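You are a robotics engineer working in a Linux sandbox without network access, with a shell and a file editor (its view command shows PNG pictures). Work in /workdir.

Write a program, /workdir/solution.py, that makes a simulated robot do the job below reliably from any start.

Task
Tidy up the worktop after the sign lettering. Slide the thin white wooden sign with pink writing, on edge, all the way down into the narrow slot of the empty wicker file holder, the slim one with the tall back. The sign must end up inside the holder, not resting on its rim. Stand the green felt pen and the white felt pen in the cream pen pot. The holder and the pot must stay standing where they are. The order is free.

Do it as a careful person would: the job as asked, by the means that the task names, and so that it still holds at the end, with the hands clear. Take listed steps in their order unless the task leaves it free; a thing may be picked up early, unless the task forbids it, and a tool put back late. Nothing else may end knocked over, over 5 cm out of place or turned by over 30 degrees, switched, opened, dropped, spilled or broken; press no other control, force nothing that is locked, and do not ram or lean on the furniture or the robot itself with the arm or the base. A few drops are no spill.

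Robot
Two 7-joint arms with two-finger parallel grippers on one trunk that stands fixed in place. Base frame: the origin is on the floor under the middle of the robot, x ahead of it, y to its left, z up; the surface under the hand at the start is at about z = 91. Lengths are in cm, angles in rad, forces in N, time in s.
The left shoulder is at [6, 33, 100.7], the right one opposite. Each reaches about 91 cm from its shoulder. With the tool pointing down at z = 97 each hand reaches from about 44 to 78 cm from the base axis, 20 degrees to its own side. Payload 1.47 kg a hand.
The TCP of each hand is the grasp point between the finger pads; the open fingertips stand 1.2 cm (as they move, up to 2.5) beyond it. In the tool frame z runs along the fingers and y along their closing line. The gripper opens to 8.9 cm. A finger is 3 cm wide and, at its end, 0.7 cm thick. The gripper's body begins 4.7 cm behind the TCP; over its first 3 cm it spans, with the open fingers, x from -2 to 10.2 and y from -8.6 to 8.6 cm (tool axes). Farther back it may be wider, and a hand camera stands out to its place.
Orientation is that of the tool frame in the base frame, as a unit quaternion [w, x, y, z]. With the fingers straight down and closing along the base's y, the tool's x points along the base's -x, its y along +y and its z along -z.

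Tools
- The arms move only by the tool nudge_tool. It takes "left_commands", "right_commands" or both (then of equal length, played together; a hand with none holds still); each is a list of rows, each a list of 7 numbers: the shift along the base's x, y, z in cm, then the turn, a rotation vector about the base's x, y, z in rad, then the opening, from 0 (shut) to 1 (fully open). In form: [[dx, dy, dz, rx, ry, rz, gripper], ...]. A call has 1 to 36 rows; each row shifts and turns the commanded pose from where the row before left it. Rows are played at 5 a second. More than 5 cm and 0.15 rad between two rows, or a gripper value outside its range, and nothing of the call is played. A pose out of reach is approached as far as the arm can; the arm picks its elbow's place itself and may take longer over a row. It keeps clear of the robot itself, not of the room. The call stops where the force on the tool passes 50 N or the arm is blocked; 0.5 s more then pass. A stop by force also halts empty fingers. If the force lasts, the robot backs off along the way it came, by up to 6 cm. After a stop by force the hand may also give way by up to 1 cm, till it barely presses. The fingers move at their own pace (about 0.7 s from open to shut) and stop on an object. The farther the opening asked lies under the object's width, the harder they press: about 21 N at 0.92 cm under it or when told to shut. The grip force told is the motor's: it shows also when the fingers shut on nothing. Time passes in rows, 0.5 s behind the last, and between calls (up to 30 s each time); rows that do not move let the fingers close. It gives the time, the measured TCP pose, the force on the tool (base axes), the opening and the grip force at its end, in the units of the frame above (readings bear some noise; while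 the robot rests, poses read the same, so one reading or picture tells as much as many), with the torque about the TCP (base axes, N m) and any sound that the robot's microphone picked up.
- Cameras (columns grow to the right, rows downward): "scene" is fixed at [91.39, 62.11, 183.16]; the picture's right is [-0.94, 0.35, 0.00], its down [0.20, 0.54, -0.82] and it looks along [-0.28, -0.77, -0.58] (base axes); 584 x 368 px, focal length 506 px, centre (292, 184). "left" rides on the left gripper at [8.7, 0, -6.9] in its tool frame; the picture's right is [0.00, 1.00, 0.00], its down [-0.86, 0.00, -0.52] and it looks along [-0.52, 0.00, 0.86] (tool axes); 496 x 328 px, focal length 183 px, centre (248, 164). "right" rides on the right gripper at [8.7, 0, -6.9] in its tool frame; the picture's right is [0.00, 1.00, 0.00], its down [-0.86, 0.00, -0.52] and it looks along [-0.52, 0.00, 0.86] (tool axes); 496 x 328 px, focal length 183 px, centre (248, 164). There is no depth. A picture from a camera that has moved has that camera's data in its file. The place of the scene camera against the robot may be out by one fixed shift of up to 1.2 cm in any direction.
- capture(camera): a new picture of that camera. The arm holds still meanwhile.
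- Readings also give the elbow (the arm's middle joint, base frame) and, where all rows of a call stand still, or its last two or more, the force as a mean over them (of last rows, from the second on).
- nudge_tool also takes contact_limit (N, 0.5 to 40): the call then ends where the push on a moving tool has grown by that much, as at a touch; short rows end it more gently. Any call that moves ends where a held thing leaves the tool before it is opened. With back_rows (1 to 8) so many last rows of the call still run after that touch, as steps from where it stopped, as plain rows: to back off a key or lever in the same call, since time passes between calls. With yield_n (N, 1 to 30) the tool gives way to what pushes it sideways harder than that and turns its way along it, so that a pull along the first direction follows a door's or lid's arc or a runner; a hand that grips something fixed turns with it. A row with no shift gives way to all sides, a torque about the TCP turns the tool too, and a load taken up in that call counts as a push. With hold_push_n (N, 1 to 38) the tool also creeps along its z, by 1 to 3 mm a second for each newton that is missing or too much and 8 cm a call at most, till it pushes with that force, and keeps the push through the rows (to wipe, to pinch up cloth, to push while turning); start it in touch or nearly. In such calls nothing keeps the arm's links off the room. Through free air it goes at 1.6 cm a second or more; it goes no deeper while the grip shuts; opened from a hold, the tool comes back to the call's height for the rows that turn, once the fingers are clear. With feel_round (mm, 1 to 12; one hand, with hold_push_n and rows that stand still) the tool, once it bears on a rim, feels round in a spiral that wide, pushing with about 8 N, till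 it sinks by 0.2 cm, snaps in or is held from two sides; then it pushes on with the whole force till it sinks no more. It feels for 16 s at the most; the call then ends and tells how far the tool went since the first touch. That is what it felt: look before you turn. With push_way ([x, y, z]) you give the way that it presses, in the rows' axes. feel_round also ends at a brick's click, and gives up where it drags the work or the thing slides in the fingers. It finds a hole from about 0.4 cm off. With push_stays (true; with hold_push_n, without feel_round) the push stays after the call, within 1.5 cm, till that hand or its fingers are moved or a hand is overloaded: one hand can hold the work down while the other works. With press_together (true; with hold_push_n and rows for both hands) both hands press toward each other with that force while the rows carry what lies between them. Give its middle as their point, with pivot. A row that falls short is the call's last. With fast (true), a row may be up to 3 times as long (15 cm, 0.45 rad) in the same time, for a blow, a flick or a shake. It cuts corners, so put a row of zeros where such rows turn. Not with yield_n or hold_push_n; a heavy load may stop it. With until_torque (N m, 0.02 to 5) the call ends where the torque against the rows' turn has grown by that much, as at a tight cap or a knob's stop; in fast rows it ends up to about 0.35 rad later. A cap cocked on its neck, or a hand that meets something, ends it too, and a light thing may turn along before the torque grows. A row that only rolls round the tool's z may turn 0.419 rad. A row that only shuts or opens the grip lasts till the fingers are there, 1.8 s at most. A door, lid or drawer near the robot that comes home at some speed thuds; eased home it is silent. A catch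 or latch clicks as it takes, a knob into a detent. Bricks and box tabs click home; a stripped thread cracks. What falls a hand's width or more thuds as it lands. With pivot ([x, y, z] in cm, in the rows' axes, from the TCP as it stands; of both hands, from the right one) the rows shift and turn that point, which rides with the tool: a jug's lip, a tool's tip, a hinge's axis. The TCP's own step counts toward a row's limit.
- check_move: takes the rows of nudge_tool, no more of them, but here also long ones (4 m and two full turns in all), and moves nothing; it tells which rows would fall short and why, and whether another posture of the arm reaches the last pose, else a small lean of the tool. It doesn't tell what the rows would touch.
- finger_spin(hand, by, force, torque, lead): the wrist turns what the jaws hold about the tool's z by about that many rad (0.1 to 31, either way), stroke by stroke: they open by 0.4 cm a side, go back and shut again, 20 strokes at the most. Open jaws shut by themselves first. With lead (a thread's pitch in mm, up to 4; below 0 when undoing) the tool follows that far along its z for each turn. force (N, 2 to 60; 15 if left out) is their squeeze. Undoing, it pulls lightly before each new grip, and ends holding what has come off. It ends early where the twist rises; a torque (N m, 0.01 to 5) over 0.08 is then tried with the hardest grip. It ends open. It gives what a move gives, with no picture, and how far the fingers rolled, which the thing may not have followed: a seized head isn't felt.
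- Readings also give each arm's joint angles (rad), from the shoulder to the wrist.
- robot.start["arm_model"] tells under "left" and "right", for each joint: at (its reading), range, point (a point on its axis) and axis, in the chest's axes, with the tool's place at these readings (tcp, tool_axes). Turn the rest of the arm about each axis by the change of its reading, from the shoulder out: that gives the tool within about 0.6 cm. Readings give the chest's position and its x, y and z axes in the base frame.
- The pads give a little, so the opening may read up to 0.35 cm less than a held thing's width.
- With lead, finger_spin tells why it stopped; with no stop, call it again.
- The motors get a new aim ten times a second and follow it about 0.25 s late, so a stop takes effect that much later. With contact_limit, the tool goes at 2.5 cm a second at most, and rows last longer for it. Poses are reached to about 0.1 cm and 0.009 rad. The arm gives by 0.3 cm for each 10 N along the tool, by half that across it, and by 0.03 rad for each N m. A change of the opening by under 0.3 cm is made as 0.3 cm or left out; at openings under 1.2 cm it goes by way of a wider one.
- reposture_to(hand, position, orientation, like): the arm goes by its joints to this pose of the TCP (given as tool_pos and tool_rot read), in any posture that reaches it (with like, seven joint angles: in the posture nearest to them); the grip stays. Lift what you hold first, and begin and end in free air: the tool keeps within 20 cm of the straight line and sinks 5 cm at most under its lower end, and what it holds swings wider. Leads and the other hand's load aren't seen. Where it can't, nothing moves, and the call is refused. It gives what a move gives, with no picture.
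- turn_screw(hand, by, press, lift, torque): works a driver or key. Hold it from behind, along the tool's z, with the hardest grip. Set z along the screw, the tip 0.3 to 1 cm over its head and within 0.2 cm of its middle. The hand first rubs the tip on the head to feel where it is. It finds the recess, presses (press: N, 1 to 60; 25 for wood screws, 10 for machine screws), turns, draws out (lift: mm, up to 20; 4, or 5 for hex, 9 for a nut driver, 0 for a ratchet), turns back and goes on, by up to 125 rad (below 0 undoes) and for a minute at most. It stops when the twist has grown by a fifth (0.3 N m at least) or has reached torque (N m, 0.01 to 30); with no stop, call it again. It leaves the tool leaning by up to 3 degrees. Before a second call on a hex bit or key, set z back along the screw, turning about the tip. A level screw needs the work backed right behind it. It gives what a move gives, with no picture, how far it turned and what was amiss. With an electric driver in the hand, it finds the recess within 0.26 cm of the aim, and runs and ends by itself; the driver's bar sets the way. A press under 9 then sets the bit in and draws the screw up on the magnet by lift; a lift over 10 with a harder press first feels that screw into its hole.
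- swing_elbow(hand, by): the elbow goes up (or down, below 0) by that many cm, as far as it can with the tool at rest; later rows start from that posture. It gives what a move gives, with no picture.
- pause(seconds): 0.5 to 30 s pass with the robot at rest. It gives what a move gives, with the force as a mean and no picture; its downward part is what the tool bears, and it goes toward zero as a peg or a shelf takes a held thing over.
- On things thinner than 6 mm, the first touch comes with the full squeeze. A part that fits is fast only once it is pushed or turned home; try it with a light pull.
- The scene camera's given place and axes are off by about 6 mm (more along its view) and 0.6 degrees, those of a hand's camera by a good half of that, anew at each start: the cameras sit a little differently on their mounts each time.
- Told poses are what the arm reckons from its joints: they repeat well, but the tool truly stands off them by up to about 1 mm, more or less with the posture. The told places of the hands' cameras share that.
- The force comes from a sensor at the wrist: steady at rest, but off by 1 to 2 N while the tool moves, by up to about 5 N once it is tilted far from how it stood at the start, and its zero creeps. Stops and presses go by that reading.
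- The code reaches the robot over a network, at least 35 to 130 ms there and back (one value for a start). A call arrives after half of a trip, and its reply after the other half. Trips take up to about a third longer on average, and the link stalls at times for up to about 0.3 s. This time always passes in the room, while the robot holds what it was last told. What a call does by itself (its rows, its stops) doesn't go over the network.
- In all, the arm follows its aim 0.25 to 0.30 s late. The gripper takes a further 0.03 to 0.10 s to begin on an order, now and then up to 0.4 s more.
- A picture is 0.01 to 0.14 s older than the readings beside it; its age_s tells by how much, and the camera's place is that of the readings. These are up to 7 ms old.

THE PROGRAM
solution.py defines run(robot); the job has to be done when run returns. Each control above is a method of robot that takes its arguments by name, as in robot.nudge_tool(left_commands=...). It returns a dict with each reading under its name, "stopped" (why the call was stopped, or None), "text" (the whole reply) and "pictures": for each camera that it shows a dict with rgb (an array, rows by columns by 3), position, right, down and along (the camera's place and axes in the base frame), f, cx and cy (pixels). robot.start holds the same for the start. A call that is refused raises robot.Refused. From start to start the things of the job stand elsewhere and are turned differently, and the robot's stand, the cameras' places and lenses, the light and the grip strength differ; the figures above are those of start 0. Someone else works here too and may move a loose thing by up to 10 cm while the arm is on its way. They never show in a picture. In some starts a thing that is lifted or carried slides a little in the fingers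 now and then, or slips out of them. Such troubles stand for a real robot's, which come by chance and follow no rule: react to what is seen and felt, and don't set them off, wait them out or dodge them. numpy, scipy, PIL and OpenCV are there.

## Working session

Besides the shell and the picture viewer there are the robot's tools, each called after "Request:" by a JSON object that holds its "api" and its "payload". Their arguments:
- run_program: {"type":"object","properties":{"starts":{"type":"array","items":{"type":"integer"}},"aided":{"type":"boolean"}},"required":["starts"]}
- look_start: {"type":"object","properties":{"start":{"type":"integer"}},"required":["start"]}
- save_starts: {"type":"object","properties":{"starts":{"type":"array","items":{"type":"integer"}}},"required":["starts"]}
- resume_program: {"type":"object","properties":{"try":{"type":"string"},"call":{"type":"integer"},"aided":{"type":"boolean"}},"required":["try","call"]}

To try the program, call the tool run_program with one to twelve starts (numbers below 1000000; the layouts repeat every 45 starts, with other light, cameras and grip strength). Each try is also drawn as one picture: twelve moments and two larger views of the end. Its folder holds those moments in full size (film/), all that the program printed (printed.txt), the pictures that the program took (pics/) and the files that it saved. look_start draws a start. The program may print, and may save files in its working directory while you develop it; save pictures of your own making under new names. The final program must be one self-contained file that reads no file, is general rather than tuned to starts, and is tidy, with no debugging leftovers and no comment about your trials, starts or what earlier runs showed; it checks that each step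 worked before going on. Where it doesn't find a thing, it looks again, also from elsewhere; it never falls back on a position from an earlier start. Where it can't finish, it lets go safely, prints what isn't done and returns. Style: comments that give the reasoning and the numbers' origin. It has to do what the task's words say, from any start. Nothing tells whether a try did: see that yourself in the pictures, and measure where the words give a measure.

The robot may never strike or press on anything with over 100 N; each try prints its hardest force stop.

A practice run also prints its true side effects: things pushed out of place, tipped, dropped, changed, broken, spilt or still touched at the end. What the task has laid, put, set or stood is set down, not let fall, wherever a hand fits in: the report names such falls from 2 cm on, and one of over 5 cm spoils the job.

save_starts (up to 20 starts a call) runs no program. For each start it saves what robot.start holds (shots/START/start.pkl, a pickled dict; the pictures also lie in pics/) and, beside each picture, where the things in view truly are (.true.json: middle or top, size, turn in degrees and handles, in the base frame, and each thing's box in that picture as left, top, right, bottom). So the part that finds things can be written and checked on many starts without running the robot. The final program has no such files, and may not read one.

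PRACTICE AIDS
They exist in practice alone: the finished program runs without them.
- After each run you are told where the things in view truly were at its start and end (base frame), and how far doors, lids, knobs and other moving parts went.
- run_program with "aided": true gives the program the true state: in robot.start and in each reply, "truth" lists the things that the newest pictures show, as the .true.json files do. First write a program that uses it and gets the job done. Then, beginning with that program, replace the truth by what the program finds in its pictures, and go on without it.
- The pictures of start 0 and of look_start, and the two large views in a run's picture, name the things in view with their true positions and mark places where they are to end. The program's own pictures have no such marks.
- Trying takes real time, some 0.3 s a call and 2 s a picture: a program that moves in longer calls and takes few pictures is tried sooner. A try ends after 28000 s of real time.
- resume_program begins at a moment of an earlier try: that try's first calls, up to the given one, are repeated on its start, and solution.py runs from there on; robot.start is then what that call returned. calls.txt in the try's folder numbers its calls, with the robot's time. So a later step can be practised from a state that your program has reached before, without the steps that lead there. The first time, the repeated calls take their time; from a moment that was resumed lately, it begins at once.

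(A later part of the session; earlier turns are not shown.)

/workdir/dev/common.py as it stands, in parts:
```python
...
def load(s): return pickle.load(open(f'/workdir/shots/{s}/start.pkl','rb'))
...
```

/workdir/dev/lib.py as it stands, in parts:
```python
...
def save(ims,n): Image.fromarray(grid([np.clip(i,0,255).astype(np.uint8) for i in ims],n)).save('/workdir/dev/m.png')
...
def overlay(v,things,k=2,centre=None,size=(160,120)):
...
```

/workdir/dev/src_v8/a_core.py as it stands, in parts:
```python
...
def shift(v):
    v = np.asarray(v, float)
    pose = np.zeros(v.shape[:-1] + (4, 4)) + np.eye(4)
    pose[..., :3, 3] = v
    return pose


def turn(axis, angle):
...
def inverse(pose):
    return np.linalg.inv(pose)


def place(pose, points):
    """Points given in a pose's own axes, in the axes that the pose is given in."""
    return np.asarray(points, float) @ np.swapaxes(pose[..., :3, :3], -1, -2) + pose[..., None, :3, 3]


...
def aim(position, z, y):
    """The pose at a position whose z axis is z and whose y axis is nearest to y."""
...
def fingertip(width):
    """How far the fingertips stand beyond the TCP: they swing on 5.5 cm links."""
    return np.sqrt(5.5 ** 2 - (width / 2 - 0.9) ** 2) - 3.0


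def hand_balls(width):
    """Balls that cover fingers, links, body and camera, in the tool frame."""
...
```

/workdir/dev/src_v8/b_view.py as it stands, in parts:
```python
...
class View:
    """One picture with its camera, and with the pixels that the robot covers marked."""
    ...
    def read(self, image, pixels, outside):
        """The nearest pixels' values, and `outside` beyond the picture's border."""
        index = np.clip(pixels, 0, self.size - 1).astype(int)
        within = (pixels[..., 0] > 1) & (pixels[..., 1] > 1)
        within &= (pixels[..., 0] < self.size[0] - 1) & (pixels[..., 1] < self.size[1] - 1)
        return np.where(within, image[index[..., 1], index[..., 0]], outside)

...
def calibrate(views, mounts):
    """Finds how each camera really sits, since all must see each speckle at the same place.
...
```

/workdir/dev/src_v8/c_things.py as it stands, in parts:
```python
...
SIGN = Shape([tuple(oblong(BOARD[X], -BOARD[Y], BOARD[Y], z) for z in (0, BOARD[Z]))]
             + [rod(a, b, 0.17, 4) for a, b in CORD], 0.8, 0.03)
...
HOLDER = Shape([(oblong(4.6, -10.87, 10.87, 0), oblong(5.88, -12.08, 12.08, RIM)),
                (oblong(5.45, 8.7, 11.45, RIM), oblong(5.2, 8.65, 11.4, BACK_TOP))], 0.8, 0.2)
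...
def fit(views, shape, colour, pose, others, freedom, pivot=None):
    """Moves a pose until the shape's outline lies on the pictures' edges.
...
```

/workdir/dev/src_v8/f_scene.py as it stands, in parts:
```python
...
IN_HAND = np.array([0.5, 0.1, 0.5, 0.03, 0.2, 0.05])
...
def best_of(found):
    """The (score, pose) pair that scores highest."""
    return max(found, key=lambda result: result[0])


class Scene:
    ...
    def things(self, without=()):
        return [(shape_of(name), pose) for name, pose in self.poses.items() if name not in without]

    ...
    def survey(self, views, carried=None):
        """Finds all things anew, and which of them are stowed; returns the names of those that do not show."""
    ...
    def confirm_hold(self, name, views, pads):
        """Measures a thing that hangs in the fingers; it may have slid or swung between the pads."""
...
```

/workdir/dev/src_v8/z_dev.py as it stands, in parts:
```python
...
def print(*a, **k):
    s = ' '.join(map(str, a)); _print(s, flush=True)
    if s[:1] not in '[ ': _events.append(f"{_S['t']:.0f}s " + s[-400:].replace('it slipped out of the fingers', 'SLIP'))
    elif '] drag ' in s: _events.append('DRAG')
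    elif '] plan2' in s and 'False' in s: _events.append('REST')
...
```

View /workdir/dev/m.png

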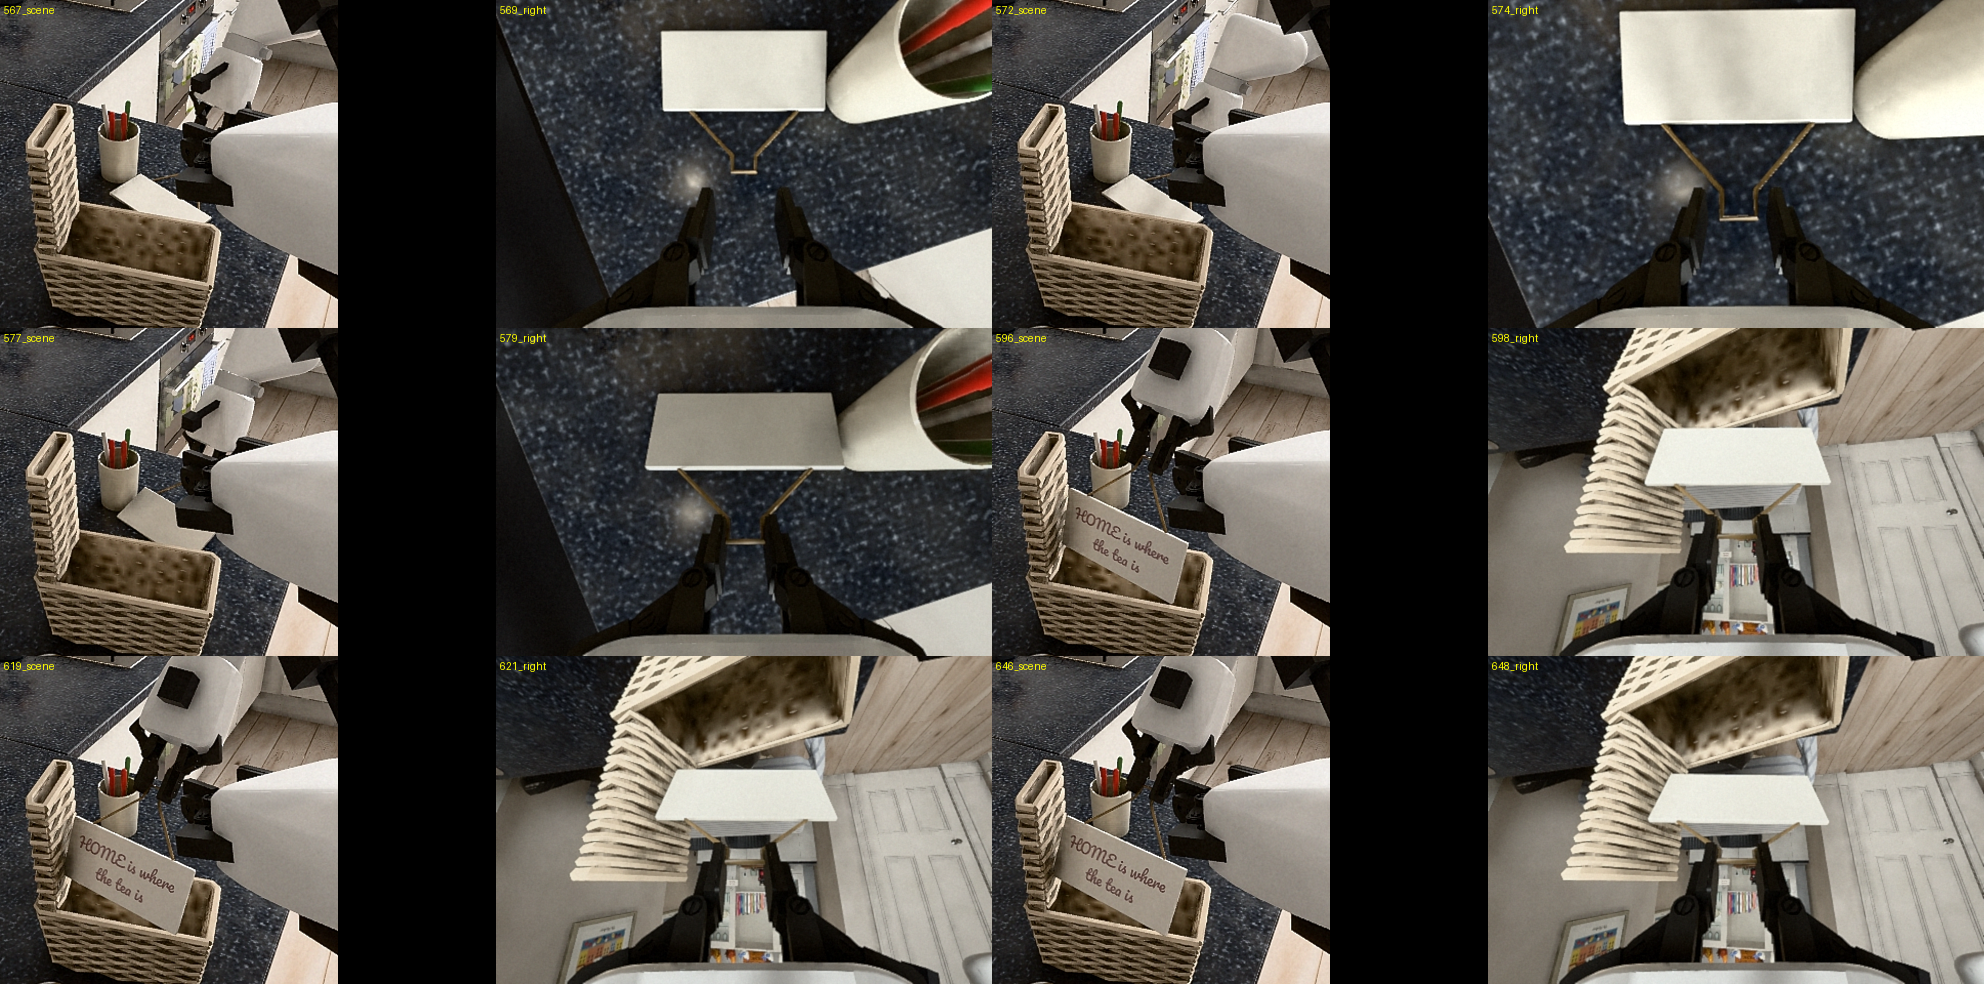

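View /workdir/runs/045_start3018/film.png

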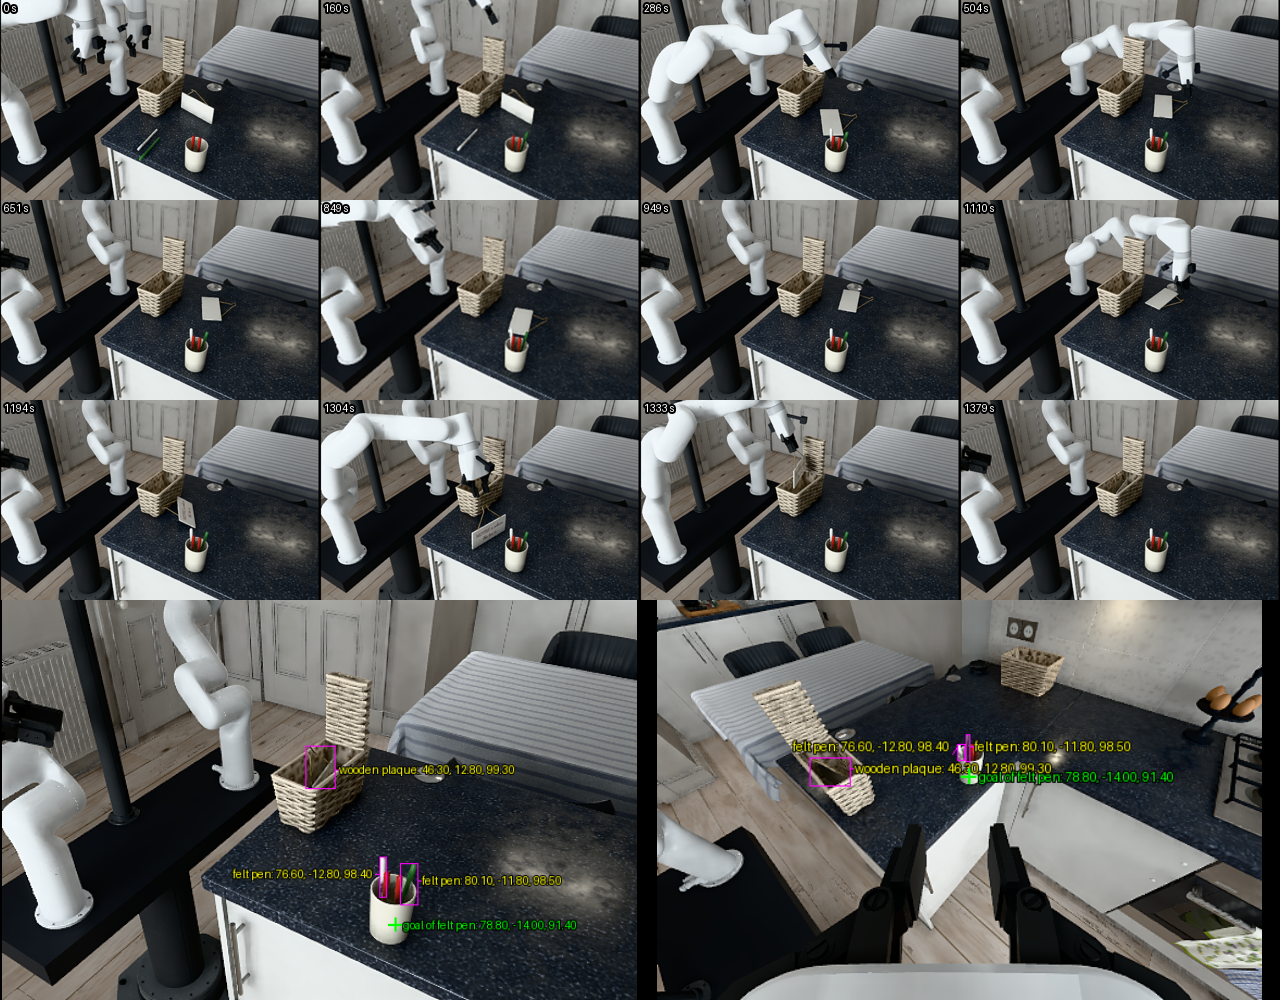

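View /workdir/runs/045_start3026/film.png

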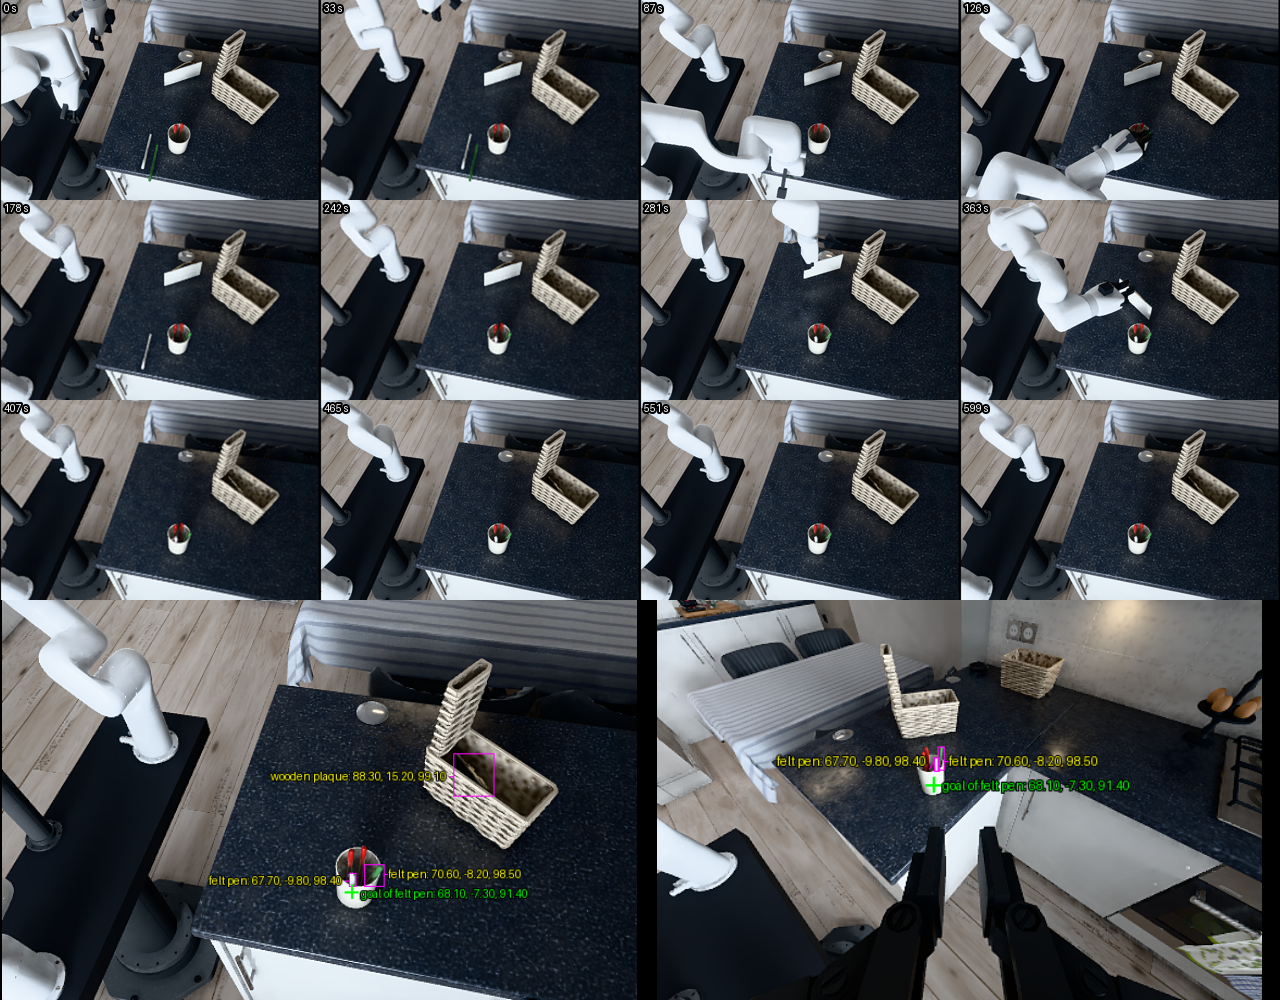

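```bash
cd /workdir; cat dev/src/b_view.py; cat dev/src/e_robot.py; ls dev/t*.py | tr '\n' ' '; grep -l "calibrate" dev/t*.py | tr '\n' ' '
```

```text
# ---------------------------------------------------------------- pictures

class View:
    """One picture with its camera, and with the pixels that the robot covers marked."""

    def __init__(self, name, picture, mounts, robot_balls):
        self.name, self.mounts = name, mounts
        self.told = aim(picture["position"], picture["along"], picture["down"])
        self.focal, self.centre = picture["f"], np.array([picture["cx"], picture["cy"]])
        self.rgb = np.asarray(picture["rgb"], np.float32)
        self.grey = self.rgb.mean(2)
        self.size = np.array(self.grey.shape[::-1])
        self.robot = self._covered_by(*robot_balls)
        self.tints = {}

    def camera(self, mount=None):
        return self.told @ twist(self.mounts[self.name] if mount is None else mount)

    def project(self, points):
        """Pixel places of points; those behind the camera fall far outside the picture."""
        camera = self.camera()
        local = (points - camera[:3, 3]) @ camera[:3, :3]
        return self.centre + self.focal * local[..., :2] / np.maximum(local[..., 2:], 1e-3)

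    def rays(self, pixels, mount=None):
        local = np.concatenate([(pixels - self.centre) / self.focal, np.ones(pixels.shape[:-1] + (1,))], -1)
        return unit(local @ self.camera(mount)[:3, :3].T)

    def on_worktop(self, pixels, mount=None):
        eye, rays = self.camera(mount)[:3, 3], self.rays(pixels, mount)
        return eye[:2] + rays[..., :2] * (TOP - eye[Z]) / rays[..., 2:]

    def read(self, image, pixels, outside):
        """The nearest pixels' values, and `outside` beyond the picture's border."""
        index = np.clip(pixels, 0, self.size - 1).astype(int)
        within = (pixels[..., 0] > 1) & (pixels[..., 1] > 1)
        within &= (pixels[..., 0] < self.size[0] - 1) & (pixels[..., 1] < self.size[1] - 1)
        return np.where(within, image[index[..., 1], index[..., 0]], outside)

    def _covered_by(self, centres, radii):
        columns, rows = np.meshgrid(*[np.arange(1, n, 2.0) for n in self.size])
        offsets = centres - self.camera()[:3, 3]
        distance = np.linalg.norm(offsets, axis=1)
        seen = distance > radii + 1.5  # leaves out the camera's own housing
        widths = np.sqrt(1 - ((radii[seen] + 0.15) / distance[seen]) ** 2)
        covered = (self.rays(np.stack([columns, rows], -1)) @ unit(offsets[seen]).T > widths).any(-1)
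        return cv2.resize(covered.astype(np.uint8), tuple(self.size), interpolation=cv2.INTER_NEAREST) > 0


def floor_grid(step):
    """Points on the worktop's plane over all that the arms can reach."""
    x, y = np.meshgrid(np.arange(22, 104, step), np.arange(-78, 56, step), indexing="ij")
    return np.stack([x, y, np.full_like(x, TOP)], -1)


def speckle_matches(views):
    """Pairs of pixels in which two pictures show the same speckles of the worktop.

    Each picture is redrawn as if seen from straight above, where 6 cm patches of
    the pattern look alike and lie at most 2.6 cm apart.
    """
    step, half, reach = 0.2, 15, 13
    grid = floor_grid(step)
    flats = []
    for view in views:
        pixels = view.project(grid)
        log = np.log(view.grey + 10)
        flat = cv2.remap(log, (pixels - 0.5).astype(np.float32), None, cv2.INTER_CUBIC)
        fine = cv2.GaussianBlur(flat, (0, 0), 0.8) - cv2.GaussianBlur(flat, (0, 0), 3)
        bare = view.read(~view.robot & (cv2.blur(view.grey, (5, 5)) < 100), pixels, False)
        flats.append((fine, cv2.erode(bare.astype(np.uint8), np.ones((2 * half + 5,) * 2))))
    matches = []
    border = half + reach
    for a, b in itertools.combinations(range(len(views)), 2):
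        (fine_a, bare_a), (fine_b, bare_b) = flats[a], flats[b]
        pairs = []
        for i, j in itertools.product(*[range(border, n - border, 20) for n in fine_a.shape]):
            if not (bare_a[i, j] and bare_b[i, j]):
                continue
            likeness = cv2.matchTemplate(fine_b[i - border:i + border + 1, j - border:j + border + 1],
                                         fine_a[i - half:i + half + 1, j - half:j + half + 1], cv2.TM_CCOEFF_NORMED)
            m, n = np.unravel_index(likeness.argmax(), likeness.shape)
            if likeness[m, n] > 0.55 and 0 < m < 2 * reach and 0 < n < 2 * reach:
                peak = np.array([m + summit(*likeness[m - 1:m + 2, n]), n + summit(*likeness[m, n - 1:n + 2])])
                pairs.append((grid[i, j], grid[i, j] + step * np.r_[peak - reach, 0]))
        if len(pairs) >= 4:
            pairs = np.array(pairs)
            matches.append((views[a], views[a].project(pairs[:, 0]), views[b], views[b].project(pairs[:, 1])))
    return matches


def summit(before, at, after):
    """Where the parabola through three evenly spaced values peaks, from the middle one."""
    return np.clip((after - before) / np.maximum(4 * at - 2 * before - 2 * after, 1e-9), -0.5, 0.5)


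def calibrate(views, mounts):
    """Finds how each camera really sits, since all must see each speckle at the same place.

    Returns the places of the speckles on which the cameras then agree.
    """
    matches = speckle_matches(views)
    names = list(mounts)
    # The stated errors: about 0.35 cm and 0.35 degrees on a hand, and more for the scene camera.
    spread = np.array([[1.2] * 3 + [0.011] * 3 if name == "scene" else [0.35] * 3 + [0.006] * 3 for name in names])

    def misfit(values):
        guess = dict(zip(names, values.reshape(-1, 6) * spread))
        gaps = [a.on_worktop(in_a, guess[a.name]) - b.on_worktop(in_b, guess[b.name]) for a, in_a, b, in_b in matches]
        return np.concatenate([gap.ravel() / 0.15 for gap in gaps] + [values])  # a match is good to 0.15 cm

    values = np.zeros(spread.size)
    for scale in (5.0, 1.0):
        values = least_squares(misfit, values, loss="cauchy", f_scale=scale).x
    mounts.update(zip(names, values.reshape(-1, 6) * spread))
    return np.concatenate([a.on_worktop(in_a)[np.linalg.norm(a.on_worktop(in_a) - b.on_worktop(in_b), axis=1) < 0.25]
                           for a, in_a, b, in_b in matches] + [np.zeros((0, 2))])


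# ---------------------------------------------------------------- driving the robot

SHUT = 0.15  # fingers closer than this hold nothing: the thinnest grip reads 0.4 cm


class Arms:
    """The robot's controls, with the latest readings and what each hand is told to do."""

    def __init__(self, robot):
        self.robot, self.readings = robot, robot.start
        self.asked = dict.fromkeys(HANDS, FULL_OPEN)
        self.holding = None  # the hand that holds something
        self.mounts = {name: np.zeros(6) for name in ("scene",) + HANDS}

    def joints(self, hand):
        return np.array(self.readings[hand + "_joint angles"], float)

    def width(self, hand):
        return float(self.readings[hand + "_opening"])

    def tool(self, hand):
        w, x, y, z = self.readings[hand + "_tool_rot"]
        pose = shift(self.readings[hand + "_tool_pos"])
        pose[:3, :3] = Rotation.from_quat([x, y, z, w]).as_matrix()
        return pose

    def view(self, name, picture=None):
        if picture is None:
            picture = self.robot.capture(camera=name)["pictures"][name]
        balls = [arm_balls(hand, self.joints(hand), hand_balls(self.width(hand))) for hand in HANDS]
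        return View(name, picture, self.mounts, [np.concatenate(part) for part in zip(*balls)])

    def views(self):
        return [self.view(name) for name in self.mounts]

    def _call(self, control, **arguments):
        """Runs a control and tells why it was stopped, if it was."""
        try:
            self.readings = getattr(self.robot, control)(**arguments)
        except self.robot.Refused as refusal:
            raise Trouble(f"{control} was refused: {refusal}") from None
        if self.holding and self.width(self.holding) < SHUT:  # fingers told to shut do so once the thing is gone
            self.holding = None
            raise Trouble("it slipped out of the fingers")
        return self.readings["stopped"]

    def wait(self, seconds):
        self._call("pause", seconds=seconds)

    def set_fingers(self, hand, width):
        self.asked[hand] = width
        self._call("nudge_tool", **{hand + "_commands": [[0.0] * 6 + [width / FULL_OPEN]] * 3})

    def straight(self, hand, goal, step=1.5, touch=None):
        """A straight move in rows of `step` cm. With `touch` (N) it ends at a touch; tells if it was stopped."""
        way, spin = difference(self.tool(hand), goal)
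        count = int(max(np.linalg.norm(way) / step, np.linalg.norm(spin) / (0.05 * step))) + 1
        row = (np.r_[way, spin] / count).tolist() + [self.asked[hand] / FULL_OPEN]
        options = {"contact_limit": touch} if touch else {}
        for done in range(0, count, 36):
            if self._call("nudge_tool", **{hand + "_commands": [row] * min(count - done, 36)}, **options):
                return True
        return False

    def wipe(self, hand, way):
        """Moves along a level way at 2.5 cm a second or a little more, pressing down with 5 N."""
        count = min(int(np.linalg.norm(way) / 0.5) + 1, 36)
        row = (way / count).tolist() + [0.0, 0.0, 0.0, self.asked[hand] / FULL_OPEN]
        self._call("nudge_tool", **{hand + "_commands": [row] * count}, hold_push_n=5, push_way=[0, 0, -1])

    def along(self, hand, way):
        """Goes through postures in steps so short that the arm keeps to the line between them.

        A load moves at most 4 cm a step, which keeps it too slow to be flung far if it slips.
        """
        for start, end in zip(way, way[1:]):
            count = int(np.abs(end - start).max() / 0.6) + 1
            if hand == self.holding:
                passed = tool_at(hand, np.linspace(start, end, 11))[:, :3, 3]
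                length = np.linalg.norm(np.diff(passed, axis=0), axis=1).sum()
                count = int(max(np.abs(end - start).max() / 0.3, length / 4)) + 1
            for q in np.linspace(start, end, count + 1)[1:]:
                pose = tool_at(hand, q)
                x, y, z, w = Rotation.from_matrix(pose[:3, :3]).as_quat().tolist()
                stopped = self._call("reposture_to", hand=hand, position=pose[:3, 3].tolist(),
                                     orientation=[w, x, y, z], like=q.tolist())
                if stopped:
                    raise Trouble(f"the {hand} arm was stopped: {stopped}")
dev/t1.py dev/t10.py dev/t11.py dev/t12.py dev/t13.py dev/t14.py dev/t15.py dev/t16.py dev/t17.py dev/t18.py dev/t19.py dev/t2.py dev/t20.py dev/t21.py dev/t22.py dev/t23.py dev/t24.py dev/t25.py dev/t26.py dev/t27.py dev/t28.py dev/t29.py dev/t3.py dev/t30.py dev/t31.py dev/t32.py dev/t33.py dev/t34.py dev/t35.py dev/t36.py dev/t37.py dev/t38.py dev/t39.py dev/t4.py dev/t40.py dev/t41.py dev/t42.py dev/t43.py dev/t44.py dev/t45.py dev/t46.py dev/t47.py dev/t48.py dev/t49.py dev/t5.py dev/t50.py dev/t51.py dev/t52.py dev/t53.py dev/t54.py dev/t55.py dev/t56.py dev/t57.py dev/t58.py dev/t59.py dev/t6.py dev/t60.py dev/t61.py dev/t62.py dev/t63.py dev/t7.py dev/t8.py dev/t9.py dev/t23.py dev/t25.py dev/t39.py dev/t40.py dev/t6.py 
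```

```bash
cd /workdir; cat dev/src/c_things.py
```

```text
# ---------------------------------------------------------------- the things and how to find them

def oblong(x, y_low, y_high, z):
    return np.array([(x, y_low, z), (x, y_high, z), (-x, y_high, z), (-x, y_low, z)], float)


def rod(start, end, radius, sides):
    """A round bar as its two end rings."""
    start, end = np.array(start, float), np.array(end, float)
    angles = np.linspace(0, 2 * np.pi, sides, endpoint=False)
    ring = radius * np.stack([np.cos(angles), np.sin(angles), np.zeros(sides)], 1)
    return tuple(place(aim(point, end - start, (0.1, 1, 0)), ring) for point in (start, end))


class Shape:
    """A thing as convex solids, each spanned by two rings of corners, with points along its edges."""

    def __init__(self, solids, spacing, roughness):
        self.roughness = roughness  # cm by which the real outline wanders from the model's
        self.corners = [np.concatenate(rings) for rings in solids]
        self.planes, samples = [], []
        for low, high in solids:
            count, middle = len(low), (low + high).mean(0) / 2
            after = np.roll(np.arange(count), -1)
            normals = unit(np.vstack([np.cross(low[after] - low, high - low),
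                                      [np.cross(ring[1] - ring[0], ring[2] - ring[1]) for ring in (low, high)]]))
            anchors = np.vstack([low, low[0], high[0]])
            normals *= np.sign(((anchors - middle) * normals).sum(1))[:, None]
            self.planes.append((normals, (anchors * normals).sum(1)))
            for i, j in enumerate(after):
                for a, b, face in ((low[i], low[j], count), (high[i], high[j], count + 1), (low[j], high[j], j)):
                    parts = max(1, round(np.linalg.norm(b - a) / spacing))
                    samples += [(a + (b - a) * (k + 0.5) / parts, unit(b - a), normals[i], normals[face], middle)
                                for k in range(parts)]
        self.samples = np.array(samples).swapaxes(0, 1)

    def gap(self, points):
        """About how far points lie outside the shape."""
        return np.min([(points @ normals.T - offsets).max(-1) for normals, offsets in self.planes], 0)

    def blocks(self, pose, eye, points):
        """Whether the shape stands between an eye and each of some points."""
        eye, points = place(inverse(pose), [eye])[0], place(inverse(pose), points)
        blocked = np.zeros(len(points), bool)
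        for normals, offsets in self.planes:
            rate = (points - eye) @ normals.T
            crossing = (offsets - normals @ eye) / np.where(rate == 0, 1e-9, rate)
            blocked |= np.where(rate < 0, crossing, 0).max(1) < np.where(rate < 0, 1, crossing).min(1).clip(max=1)
        return blocked

    def outline(self, pose, eye):
        """Points where the sight grazes the shape, the way outward there, and the half width behind them."""
        points, along, face_a, face_b, middles = self.samples
        sight = points - place(inverse(pose), [eye])
        grazed = (sight * face_a).sum(1) * (sight * face_b).sum(1) < 0
        outward = unit(np.cross(along, sight))[grazed]
        depth = ((points - middles)[grazed] * outward).sum(1)
        return place(pose, points[grazed]), (outward * np.sign(depth)[:, None]) @ pose[:3, :3].T, np.abs(depth)


# Sizes in cm, measured on the things. The sign's origin is the middle of its lower edge, with x
# along it. Its stiff cord hanger leans backward (+y) and ends in a narrow neck from KNEE to CROWN.
BOARD = (9.0, 0.3, 8.5)
ROOT, KNEE, CROWN = np.array([6.1, -0.07, 8.5]), np.array([1.18, 2.12, 13.65]), np.array([1.15, 3.3, 15.15])
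MIRRORED = np.array([-1, 1, 1])
CORD = [(ROOT, KNEE), (KNEE, CROWN), (CROWN, CROWN * MIRRORED),
        (CROWN * MIRRORED, KNEE * MIRRORED), (KNEE * MIRRORED, ROOT * MIRRORED)]
SIGN = Shape([tuple(oblong(BOARD[X], -BOARD[Y], BOARD[Y], z) for z in (0, BOARD[Z]))]
             + [rod(a, b, 0.17, 4) for a, b in CORD], 0.8, 0.03)
# The holder's origin is the middle of its foot; its slot runs along y toward the tall back.
RIM, BACK_TOP, HOLDER_FLOOR = 13.0, 30.0, 0.6
HOLDER = Shape([(oblong(4.6, -10.87, 10.87, 0), oblong(5.88, -12.08, 12.08, RIM)),
                (oblong(5.45, 8.7, 11.45, RIM), oblong(5.2, 8.65, 11.4, BACK_TOP))], 0.8, 0.2)
POT_RADIUS, POT_HEIGHT, POT_FLOOR = 4.1, 10.2, 0.4
POT = Shape([(rod(NONE, (0, 0, 1), 3.65, 24)[0], rod(NONE, (0, 0, POT_HEIGHT), POT_RADIUS, 24)[1])], 0.8, 0.05)
PEN_RADIUS, PEN_HALF = 0.55, 7.1  # a pen's origin is its middle, with z along it
PEN = Shape([rod((0, 0, -PEN_HALF), (0, 0, PEN_HALF), PEN_RADIUS, 8)], 0.8, 0.05)


def tint(view, colour):
    """How strongly each pixel shows a colour: 0 is not at all, 1 surely. "pale" is whatever outshines the worktop."""
    if colour not in view.tints:
        red, green, blue = cv2.split(view.rgb)
        if colour == "green":
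            strength = ((green - np.maximum(red, blue)) / (green + 20) - 0.04) / 0.25
        elif colour == "red":
            strength = ((red - np.maximum(green, blue)) / (red + 20) - 0.25) / 0.3
        elif colour == "bluer":
            strength = np.log((blue + 10) / (red + 10)) / 0.18
        else:
            below = view.read(np.where(view.robot, 255, red), view.project(floor_grid(2.0)), 255)
            dark = np.median(below[below < 90]) if (below < 90).any() else 40.0
            strength = (red - dark - 12) / (dark + 40)
        view.tints[colour] = strength.astype(np.float32)
    return view.tints[colour]


def hidden(view, things):
    """Pixels that the robot or any of the (shape, pose) pairs covers."""
    mask = view.robot.astype(np.uint8)
    for shape, pose in things:
        for corners in shape.corners:
            pixels = view.project(place(pose, corners))
            if np.abs(pixels).max() < 1e4:
                cv2.fillConvexPoly(mask, cv2.convexHull(np.round(16 * pixels - 8).astype(np.int32)), 1, shift=4)
    return mask > 0


def filled(views, colour, points, others):
    """How surely a thing of this colour fills each point: every picture that sees it has to agree."""
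    total, count = 0.0, 0.0
    for view in views:
        image = np.where(hidden(view, others), -1, cv2.blur(tint(view, colour).clip(0, 1), (2, 2), anchor=(0, 0)))
        value = view.read(image, view.project(points) - 0.5, -1)
        total, count = total + np.where(value >= 0, np.log(np.abs(value) + 0.1), 0), count + (value >= 0)
    return np.exp((total + 0.5 * np.log(0.1)) / (count + 0.5)) - 0.1


def missing(views, shape, colour, pose, others):
    """The largest share of a thing that any picture shows to be without its colour."""
    shares = []
    for view in views:
        points, outward, depth = shape.outline(pose, view.camera()[:3, 3])
        image = np.where(hidden(view, others), 1, cv2.dilate(tint(view, colour), np.ones((3, 3))))
        shares.append((view.read(image, view.project(points - outward * depth.clip(max=0.5)[:, None]), 1) < 0.3).mean())
    return max(shares)


def guesses(views, shape, colour, stance, others, near):
    """Likely poses of a thing that rests in a known stance on the worktop, turned any way.

    Level cuts through the thing must be filled, and a band round them empty.
    """
    step, heights, stance = 0.5, stance.heights, stance.pose
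    grid = floor_grid(step)
    allowed = np.linalg.norm(grid[..., :2] - near[:2, 3], axis=-1) < 12 if near is not None else True
    cuts = [filled(views, colour, grid + (0, 0, z), others).astype(np.float32) for z in heights]
    extent = np.ceil(np.linalg.norm(place(stance, np.concatenate(shape.corners))[:, :2], axis=1).max()) + 3
    x, y = np.meshgrid(*[np.arange(-extent, extent + step / 2, step)] * 2, indexing="ij")
    yaws = np.radians(np.arange(0, 360, 6) if extent > 8 else [0])
    scores = np.zeros((len(yaws),) + grid.shape[:2], np.float32)
    for score, yaw in zip(scores, yaws):
        for cut, z in zip(cuts, heights):
            gap = shape.gap(place(inverse(turn(Z, yaw) @ stance), np.stack([x, y, np.full_like(x, z)], -1)))
            inner, band = (gap < 0.15) & (gap > -2), (gap > 0.8) & (gap < 2.5)
            score += cv2.filter2D(cut, -1, inner / max(inner.sum(), 1) - band / band.sum())
    scores, poses = np.where(allowed, scores, -np.inf), []
    for _ in range(4):
        k, i, j = np.unravel_index(scores.argmax(), scores.shape)
        poses.append(shift(grid[i, j]) @ turn(Z, yaws[k]) @ stance)
        similar = np.cos(yaws - yaws[k]) > 0.9
        scores[similar, max(i - 6, 0):i + 7, max(j - 6, 0):j + 7] = -np.inf
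    return poses


def streaks(views, colour, lines, beside, vessel, others, in_sight):
    """How well each row of points in a vessel stands out in a colour from the strips `beside` cm to either side.

    Near 1 means that it does so wherever it is `in_sight` of an eye and not hidden by
    the other things; plain ground gives 0 or less.
    """
    total, count = 0.0, 0.0
    for view in views:
        image, eye = tint(view, colour), view.camera()[:3, 3]
        if colour == "white":  # has to be bluer than the cream or the wicker, where that is not overexposed
            walls = tint(view, "bluer")[hidden(view, [vessel]) & ~view.robot & (image > 0.8) & (view.rgb.max(2) < 245)]
            if len(walls) < 20:
                continue
            image = np.minimum(image, (tint(view, "bluer") - np.median(walls)) / 0.35)
        sideways = unit(np.cross(lines[:, -1:] - lines[:, :1], eye - lines))
        pixels = view.project(np.array([lines + side * sideways for side in (-beside, 0, beside)]))
        seen = in_sight(eye) & ~view.read(hidden(view, others), pixels, True).any(0)
        left, middle, right = view.read(image.clip(0, 1), pixels, 0)
        total = total + ((middle - (left + right) / 2) * seen).sum(1)
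        count = count + seen.sum(1)
    return (total + np.zeros(len(lines))) / (count + lines.shape[1])


def edges(view, shape, colour, pose, others, reach):
    """Searches across the outline, `reach` cm either way, for where the colour ends.

    Returns the visible outline points, their outward ways, the size of a pixel
    there, how far out the edge lies, and how clear it is.
    """
    eye = view.camera()[:3, 3]
    points, outward, depth = shape.outline(pose, eye)
    pixel = np.linalg.norm(points - eye, axis=1) / view.focal
    beside = points + outward * np.maximum(2.5 * pixel, 0.4)[:, None]
    free = ~view.read(hidden(view, [(shape, pose)]), view.project(beside), True)
    free &= ~view.read(view.robot, view.project(points), True)
    for other, at in others:
        free &= ~(other.blocks(at, eye, points) | other.blocks(at, eye, beside))
    backed = view.read(hidden(view, others), view.project(np.array([points, beside])), True).any(0)
    if colour == "pale":
        free &= ~backed
    points, outward, depth, pixel, backed = (part[free] for part in (points, outward, depth, pixel, backed))
    step = np.maximum(pixel / 2, reach / 12)
    offsets = step[:, None] * np.arange(-17, 18)
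    across = np.moveaxis(view.project(points[:, None] + offsets[..., None] * outward[:, None])[..., ::-1] - 0.5, -1, 0)
    profile = map_coordinates(tint(view, colour), across, order=1, mode="nearest")
    if colour == "white":  # in front of another pale thing, only its yellower hue tells the edge
        hue = map_coordinates(tint(view, "bluer"), across, order=1, mode="nearest")
        own = np.where(profile > 0.8, hue, -9).max(1, keepdims=True)
        profile[backed] = np.minimum(profile, hue - own + 1.4)[backed]
    weights = np.array([0.2, 0.25, 0.3, 0.25, 0, -0.25, -0.3, -0.25, -0.2])
    drop, raw_drop = np.lib.stride_tricks.sliding_window_view(np.array([profile.clip(0, 1), profile]), 9, 2) @ weights
    offsets = offsets[:, 4:-4]
    nearness = 1 - 0.4 * (offsets / np.maximum(reach, 3 * step)[:, None]) ** 2
    best = (drop * np.maximum(nearness, 0))[:, 1:-1].argmax(1) + 1
    rows = np.arange(len(best))
    clear = drop[rows, best]
    # Clipping picks the right edge, but shifts bright ones outward; the unclipped fall tells where it is.
    near = np.abs(offsets - offsets[rows, best, None]) <= 1.2 * pixel[:, None]
    best = np.where(near, raw_drop, -np.inf)[:, 1:-1].argmax(1) + 1
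    found = offsets[rows, best] + step * summit(*(raw_drop[rows, best + k] for k in (-1, 0, 1)))
    # A thing thinner than the blur of three pixels looks that wide.
    found -= np.maximum(1.5 * pixel - depth, 0) * 0.8
    return points, outward, pixel, found, clear


def fit(views, shape, colour, pose, others, freedom, pivot=None):
    """Moves a pose until the shape's outline lies on the pictures' edges.

    `freedom` gives the likely size of its shifts along and turns about the axes of
    `pivot`, by default the base axes at the thing's origin. Returns the pose, and the share
    of the visible outline that has an edge under it.
    """
    pivot = shift(pose[:3, 3]) if pivot is None else pivot
    start, amounts = inverse(pivot) @ pose, np.zeros(6)
    for reach in (1.5, 1.0, 0.6, 0.4):
        points, outward, pixel, found, clear = map(np.concatenate, zip(
            *[edges(view, shape, colour, pose, others, reach) for view in views]))
        outward = outward @ pivot[:3, :3]
        levers = place(inverse(pivot), points) - (amounts * freedom)[:3]
        effect = np.hstack([outward, np.cross(levers, outward)]) * freedom
        wanted = found + effect @ amounts
        noise = np.hypot(np.hypot(0.35 * pixel, shape.roughness), reach / 5)
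        for _ in range(6):
            miss = wanted - effect @ amounts
            weight = np.clip(2.5 * clear - 0.25, 0, 1) / (noise ** 2 + miss ** 2 / 3) / 4
            amounts = np.linalg.solve(effect.T * weight @ effect + np.eye(6), effect.T * weight @ wanted)
        pose = pivot @ twist(amounts * freedom) @ start
    agree = (clear > 0.2) & (np.abs(wanted - effect @ amounts) < pixel + 2 * shape.roughness)
    return pose, agree.sum() / (len(agree) + 10)
```

```bash
cd /workdir; cat dev/t39.py | head -50; sed -n 1,62p dev/src/z_dev.py; cat dev/mk.sh; cat runs/045_start3017/pics/598_right.json; ls runs/045_start3017/pics | grep png | head -14 | tr '\n' ' '
```

```text
exec(open('/workdir/dev/lib.py').read())
ims=[]
for run,calls,c in(('runs/025_start11',range(116,120),(67.4,-9.9,114)),('runs/025_start18',range(119,123),(63.2,-4.4,114))):
    V,M,L=cached(run)
    for v,e in zip(V,L):
        if e['call'] in calls: ims.append(overlay(v,[],2,c,(170,170)))
save(ims,3)
for run in('runs/025_start11','runs/025_start18'):
    V,M,L=views_of(run); sp=calibrate(V[:10],M); S=Scene(); S.survey(V[:10]); S.map_worktop(sp,V[:10])
    print(len(sp),len(S.bare),len(S.rests('white pen',STANCES[PEN][0].pose)),len(S.rests('sign',np.eye(4))))


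# ---- development harness (not part of the final program)
import pickle, time, traceback
np.set_printoptions(precision=2, suppress=True, linewidth=220)
_S = {'truth': [], 't': 0, 'log': [], 'calls': 0, 'st': None}
def _fmt(a):
    if isinstance(a, np.ndarray) and a.shape == (4, 4):
        return f"<{a[:3,3]} x{a[:3,0]} z{a[:3,2]}>"
    return f"{a:.2f}" if isinstance(a, float) else str(a)
def _tr(kind):
    return [f"{t['centre']} y{t['yaw']} t{t['tilt']}" for t in _S['truth'] if t['name'] == kind and 'centre' in t]
def note(*a):
    line = f"[{_S['calls']}|{_S['t']:.0f}] " + ' '.join(_fmt(x) for x in a)
    if len(a) > 1 and isinstance(a[1], str) and _S['truth']:
        kind = {'sign': 'wooden plaque', 'holder': 'leaflet basket', 'pot': 'pen pot'}.get(a[1], 'felt pen')
        P = [x for x in a if isinstance(x, np.ndarray) and x.shape == (4, 4)]
        T = [t for t in _S['truth'] if t['name'] == kind and 'centre' in t]
        if P and T:
            c = place(P[0], [{'sign': (0, 1.675, 7.66), 'holder': (0, 0, 14.8), 'pot': (0, 0, 5)}.get(a[1], (0, 0, 0))])[0]
            t = min(T, key=lambda t: np.linalg.norm(c - t['centre']))
            line += f"  ERR {c - t['centre']} true yaw {t['yaw']} tilt {t['tilt']}"
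        elif T: line += f"  TRUE {_tr(kind)}"
    print(line, flush=True)
class _Proxy:
    def __init__(s, r): s._r = r; s.start = r.start; s.Refused = r.Refused; _S['st'] = r.start; _S['truth'] = r.start.get('truth', [])
    def __getattr__(s, n):
        def f(**k):
            _S['calls'] += 1
            out = getattr(s._r, n)(**k)
            _S['truth'] = out.get('truth', _S['truth']); _S['t'] = out.get('t', _S['t'])
            if n == 'capture': _keep(k['camera'], out['pictures'][k['camera']])
            elif 't' in out:
                _S['st'] = out
                if out.get('stopped'): print('   stopped:', out['stopped'][:110])
            return out
        return f
def _keep(name, pic):
    _S['log'].append(dict(name=name, pic=pic, truth=_S['truth'], call=_S['calls'], st={k: v for k, v in _S['st'].items() if k not in ('pictures', 'arm_model', 'truth', 'text')}))
_run, _print, _events = run, print, []
def print(*a, **k):
    s = ' '.join(map(str, a)); _print(s, flush=True)
    if s[:1] not in '[ ': _events.append(f"{_S['t']:.0f}s " + s[-400:].replace('it slipped out of the fingers', 'SLIP'))
    elif '] drag ' in s: _events.append('DRAG')
    elif '] plan2' in s and 'False' in s: _events.append('REST')
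def _verdict():
    T = [t for e in _S['log'][-7:] for t in e['truth'] if 'centre' in t]; last = lambda n: [t for t in T if t['name'] == n][-1:]
    out = []
    for pot in last('pen pot'):
        pens = {tuple(np.round(t['centre'])): t for t in T if t['name'] == 'felt pen'}.values()
        out += [f"r{np.linalg.norm((np.array(t['centre']) - pot['centre'])[:2]):.1f}t{min(t['tilt'], 180 - t['tilt']):.0f}" for t in pens]
    for h in last('leaflet basket'):
        for t in last('wooden plaque'):
            out.append(f"sign{place(inverse(shift((*h['centre'][:2], TOP)) @ turn(Z, np.radians(h['yaw']))), [t['centre']])[0].round(1)} t{t['tilt']}")
    return ' '.join(out)
def run(robot):
    p = _Proxy(robot); t = time.process_time()
    for c, pic in robot.start.setdefault('pictures', {}).items(): _keep(c, pic)
    try: _run(p)
    except Exception: print(traceback.format_exc()[-900:])
    finally: pickle.dump(_S['log'], open('log.pkl', 'wb'))
    _print(' ' * 3000, '|'.join(_events), '\nEND', _verdict(), 'cpu', round(time.process_time() - t), 'pics', len(_S['log']))
#!/bin/sh
cd /workdir; cat dev/src/[a-w]_*.py dev/src/z_dev.py $1 > solution.py; python -c "import ast;ast.parse(open('solution.py').read())" && (python -m pyflakes solution.py 2>/dev/null | head)
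{"position": [49.8, 12.6, 121.21], "right": [-0.9813, 0.1921, 0.0003], "down": [0.0622, 0.3166, 0.9465], "along": [0.1817, 0.9289, -0.3227], "f": 183.0, "cx": 248.0, "cy": 164.0, "age_s": 0.042}000_left.png 000_right.png 000_scene.png 016_left.png 021_left.png 025_left.png 036_right.png 041_right.png 046_right.png 047_scene.png 056_scene.png 057_left.png 058_right.png 061_scene.png 
```

```bash
cd /workdir; cat dev/lib.py | head -50; cat > dev/t64.py <<'E'
exec(open('/workdir/dev/lib.py').read())
import json,glob
from PIL import Image
np.set_printoptions(precision=2,suppress=True,linewidth=200)
d='runs/045_start3017/pics/'
M={n:np.zeros(6) for n in ('scene','left','right')}
def tool_of(j):
    cam=aim(np.array(j['position'],float),np.array(j['along']),np.array(j['down']))
    return cam@inverse(aim(np.array([8.7,0,-6.9]),np.array([-0.52,0,0.86]),np.array([-0.86,0,-0.52])))
def V(n,w=0):
    j=json.load(open(d+n+'.json')); j['rgb']=np.array(Image.open(d+n+'.png').convert('RGB'))
    name=n.split('_')[1]
    if name=='scene': balls=(np.array([[0,0,-100.]]),np.array([1.]))
    else:
        b=hand_balls(w); balls=(place(tool_of(j),b[:,:3]),b[:,3])
    v=View(name,j,M,balls); v.j=j; return v
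first=[V(n) for n in '016_left 021_left 025_left 036_right 041_right 046_right 047_scene'.split()]
calibrate(first,M); print(M)
S=Scene(); S.survey(first)
vs=[V(n) for n in '539_left 543_left 547_left 553_right 557_right 562_right 563_scene'.split()]
S.handled.add('sign'); S.stowed|={'green pen','white pen'}; S.poses.pop('sign'); S.survey(vs)
H=S.poses['holder']; print('holder',H[:3,3],H[:3,1],'sign',S.poses['sign'][:3,3])
rel=inverse(tool_of(V('574_right').j))@S.poses['sign']
ims=[]
for names in (('577_scene','578_left','579_right'),('596_scene','597_left','598_right'),('619_scene','620_left','621_right'),('646_scene','647_left','648_right')):
    vs=[V(n,2.7) for n in names]; T=tool_of(vs[2].j); pads=T@shift((0,0,fingertip(2.7)-1))
    S.poses['sign']=T@rel; S.confirm_hold('sign',vs,pads); own=S.poses['sign']; rel=inverse(T)@own
    res=[]
    for sw in np.arange(-0.6,0.61,0.1):
        g=pads@turn(Y,sw)@inverse(pads)@own
        p,s=fit(vs[2:],SIGN,'white',g,S.things(['sign']),IN_HAND,pads); res.append((s,p))
    s,p=best_of(res)
    for lab,q in (('own',own),('best',p)):
        r=inverse(H)@q; print(names[0],lab,round(s,2),'foot',r[:3,3],'x',r[:3,0],'z',r[:3,2],'ends',place(r,[(9,0,0),(-9,0,0)]).ravel())
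    ims+= [overlay(vs[2],[(SIGN,own),(HOLDER,H)],2),overlay(vs[0],[(SIGN,own),(HOLDER,H)],2,tuple(own[:3,3]),(328,328))] if names[0] in('596_scene','619_scene') else []
save(ims,2)
E
python dev/t64.py 2>&1 | tail -30
```

```text
import sys,glob,time; sys.path.insert(0,'/workdir/dev')
from common import truth,load,grid,pickle,Image
for _f in sorted(glob.glob('/workdir/dev/src/[a-w]_*.py')): exec(compile(open(_f).read(),_f,'exec'))
np.set_printoptions(precision=2,suppress=True,linewidth=200)
def rballs(st):
    b=[arm_balls(h,st[h+'_joint angles'],hand_balls(st[h+'_opening'])) for h in HANDS]
    return np.vstack([x[0] for x in b]),np.concatenate([x[1] for x in b])
def views_of(run):
    L=pickle.load(open(run+'/log.pkl','rb')); mounts={c:np.zeros(6) for c in('scene','left','right')}
    return [View(e['name'],e['pic'],mounts,rballs(e['st'])) for e in L],mounts,L
def save(ims,n): Image.fromarray(grid([np.clip(i,0,255).astype(np.uint8) for i in ims],n)).save('/workdir/dev/m.png')
def cached(run):
    import os
    V,M,L=views_of(run); f=run+'/mounts.pkl'
    if os.path.exists(f): M.update(pickle.load(open(f,'rb')))
    else: calibrate(V[:10],M); pickle.dump(M,open(f,'wb'))
    return V,M,L
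def xyyaw(T): return np.r_[T[:2,3],np.degrees(np.arctan2(T[1,0],T[0,0]))]
def tpose(t): return shift([t[0],t[1],91])@turn(Z,np.radians(t[2]))
def wrap(a): return (a+180)%360-180
def overlay(v,things,k=2,centre=None,size=(160,120)):
    if centre is None: x0,y0,w,h=0,0,*v.size
    else: u=v.project(np.array(centre,float)); w,h=size; x0,y0=u[0]-w/2,u[1]-h/2
    im=cv2.warpAffine(v.rgb.astype(np.uint8),np.array([[k,0,-k*x0+(k-1)/2],[0,k,-k*y0+(k-1)/2]],float),(int(w*k),int(h*k)),flags=cv2.INTER_CUBIC)
    for shape,pose in things:
        p,_,_=shape.outline(pose,v.camera()[:3,3])
        for u in (v.project(p)-[x0,y0])*k-.5:
            if abs(u).max()<1e4: cv2.circle(im,tuple((u*16).astype(int)),12,(255,0,255),-1,cv2.LINE_AA,4)
    return im
def note(*a): pass
{'scene': array([ 0.38,  0.63,  0.92, -0.  , -0.  , -0.  ]), 'left': array([ 0.21,  0.1 ,  0.  , -0.01,  0.  , -0.  ]), 'right': array([-0.1 , -0.01, -0.01,  0.  , -0.  ,  0.01])}
holder [53.88 27.46 91.  ] [0.97 0.22 0.  ] sign [59.73  9.81 91.3 ]
577_scene own 0.79 foot [20.3   0.7   0.09] x [ 0.53  0.85 -0.  ] z [ 0.79 -0.49  0.38] ends [25.03  8.36  0.07 15.57 -6.96  0.1 ]
577_scene best 0.79 foot [20.25  0.68  0.01] x [ 0.52  0.85 -0.01] z [ 0.79 -0.49  0.37] ends [24.97  8.34 -0.04 15.53 -6.99  0.05]
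596_scene own 0.35 foot [-0.02 -1.29 14.34] x [-0.41 -0.91  0.  ] z [-0.  0.  1.] ends [-3.67 -9.52 14.35  3.64  6.93 14.33]
596_scene best 0.35 foot [-3.85  0.47 15.4 ] x [-0.41 -0.91 -0.  ] z [ 0.26 -0.12  0.96] ends [-7.53 -7.74 15.39 -0.18  8.69 15.42]
619_scene own 0.31 foot [ 0.01 -1.35 14.28] x [-0.4  -0.92 -0.  ] z [-0.01 -0.    1.  ] ends [-3.57 -9.61 14.25  3.59  6.9  14.31]
619_scene best 0.31 foot [-5.29  0.87 16.26] x [-0.4  -0.92  0.01] z [ 0.36 -0.15  0.92] ends [-8.91 -7.37 16.31 -1.67  9.1  16.21]
646_scene own 0.32 foot [-0.07 -1.33 14.29] x [-0.4  -0.92 -0.  ] z [-0. -0.  1.] ends [-3.64 -9.59 14.25  3.51  6.93 14.33]
646_scene best 0.32 foot [-5.91  1.02 16.75] x [-0.4  -0.91  0.01] z [ 0.41 -0.17  0.9 ] ends [-9.55 -7.21 16.86 -2.28  9.25 16.63]
```

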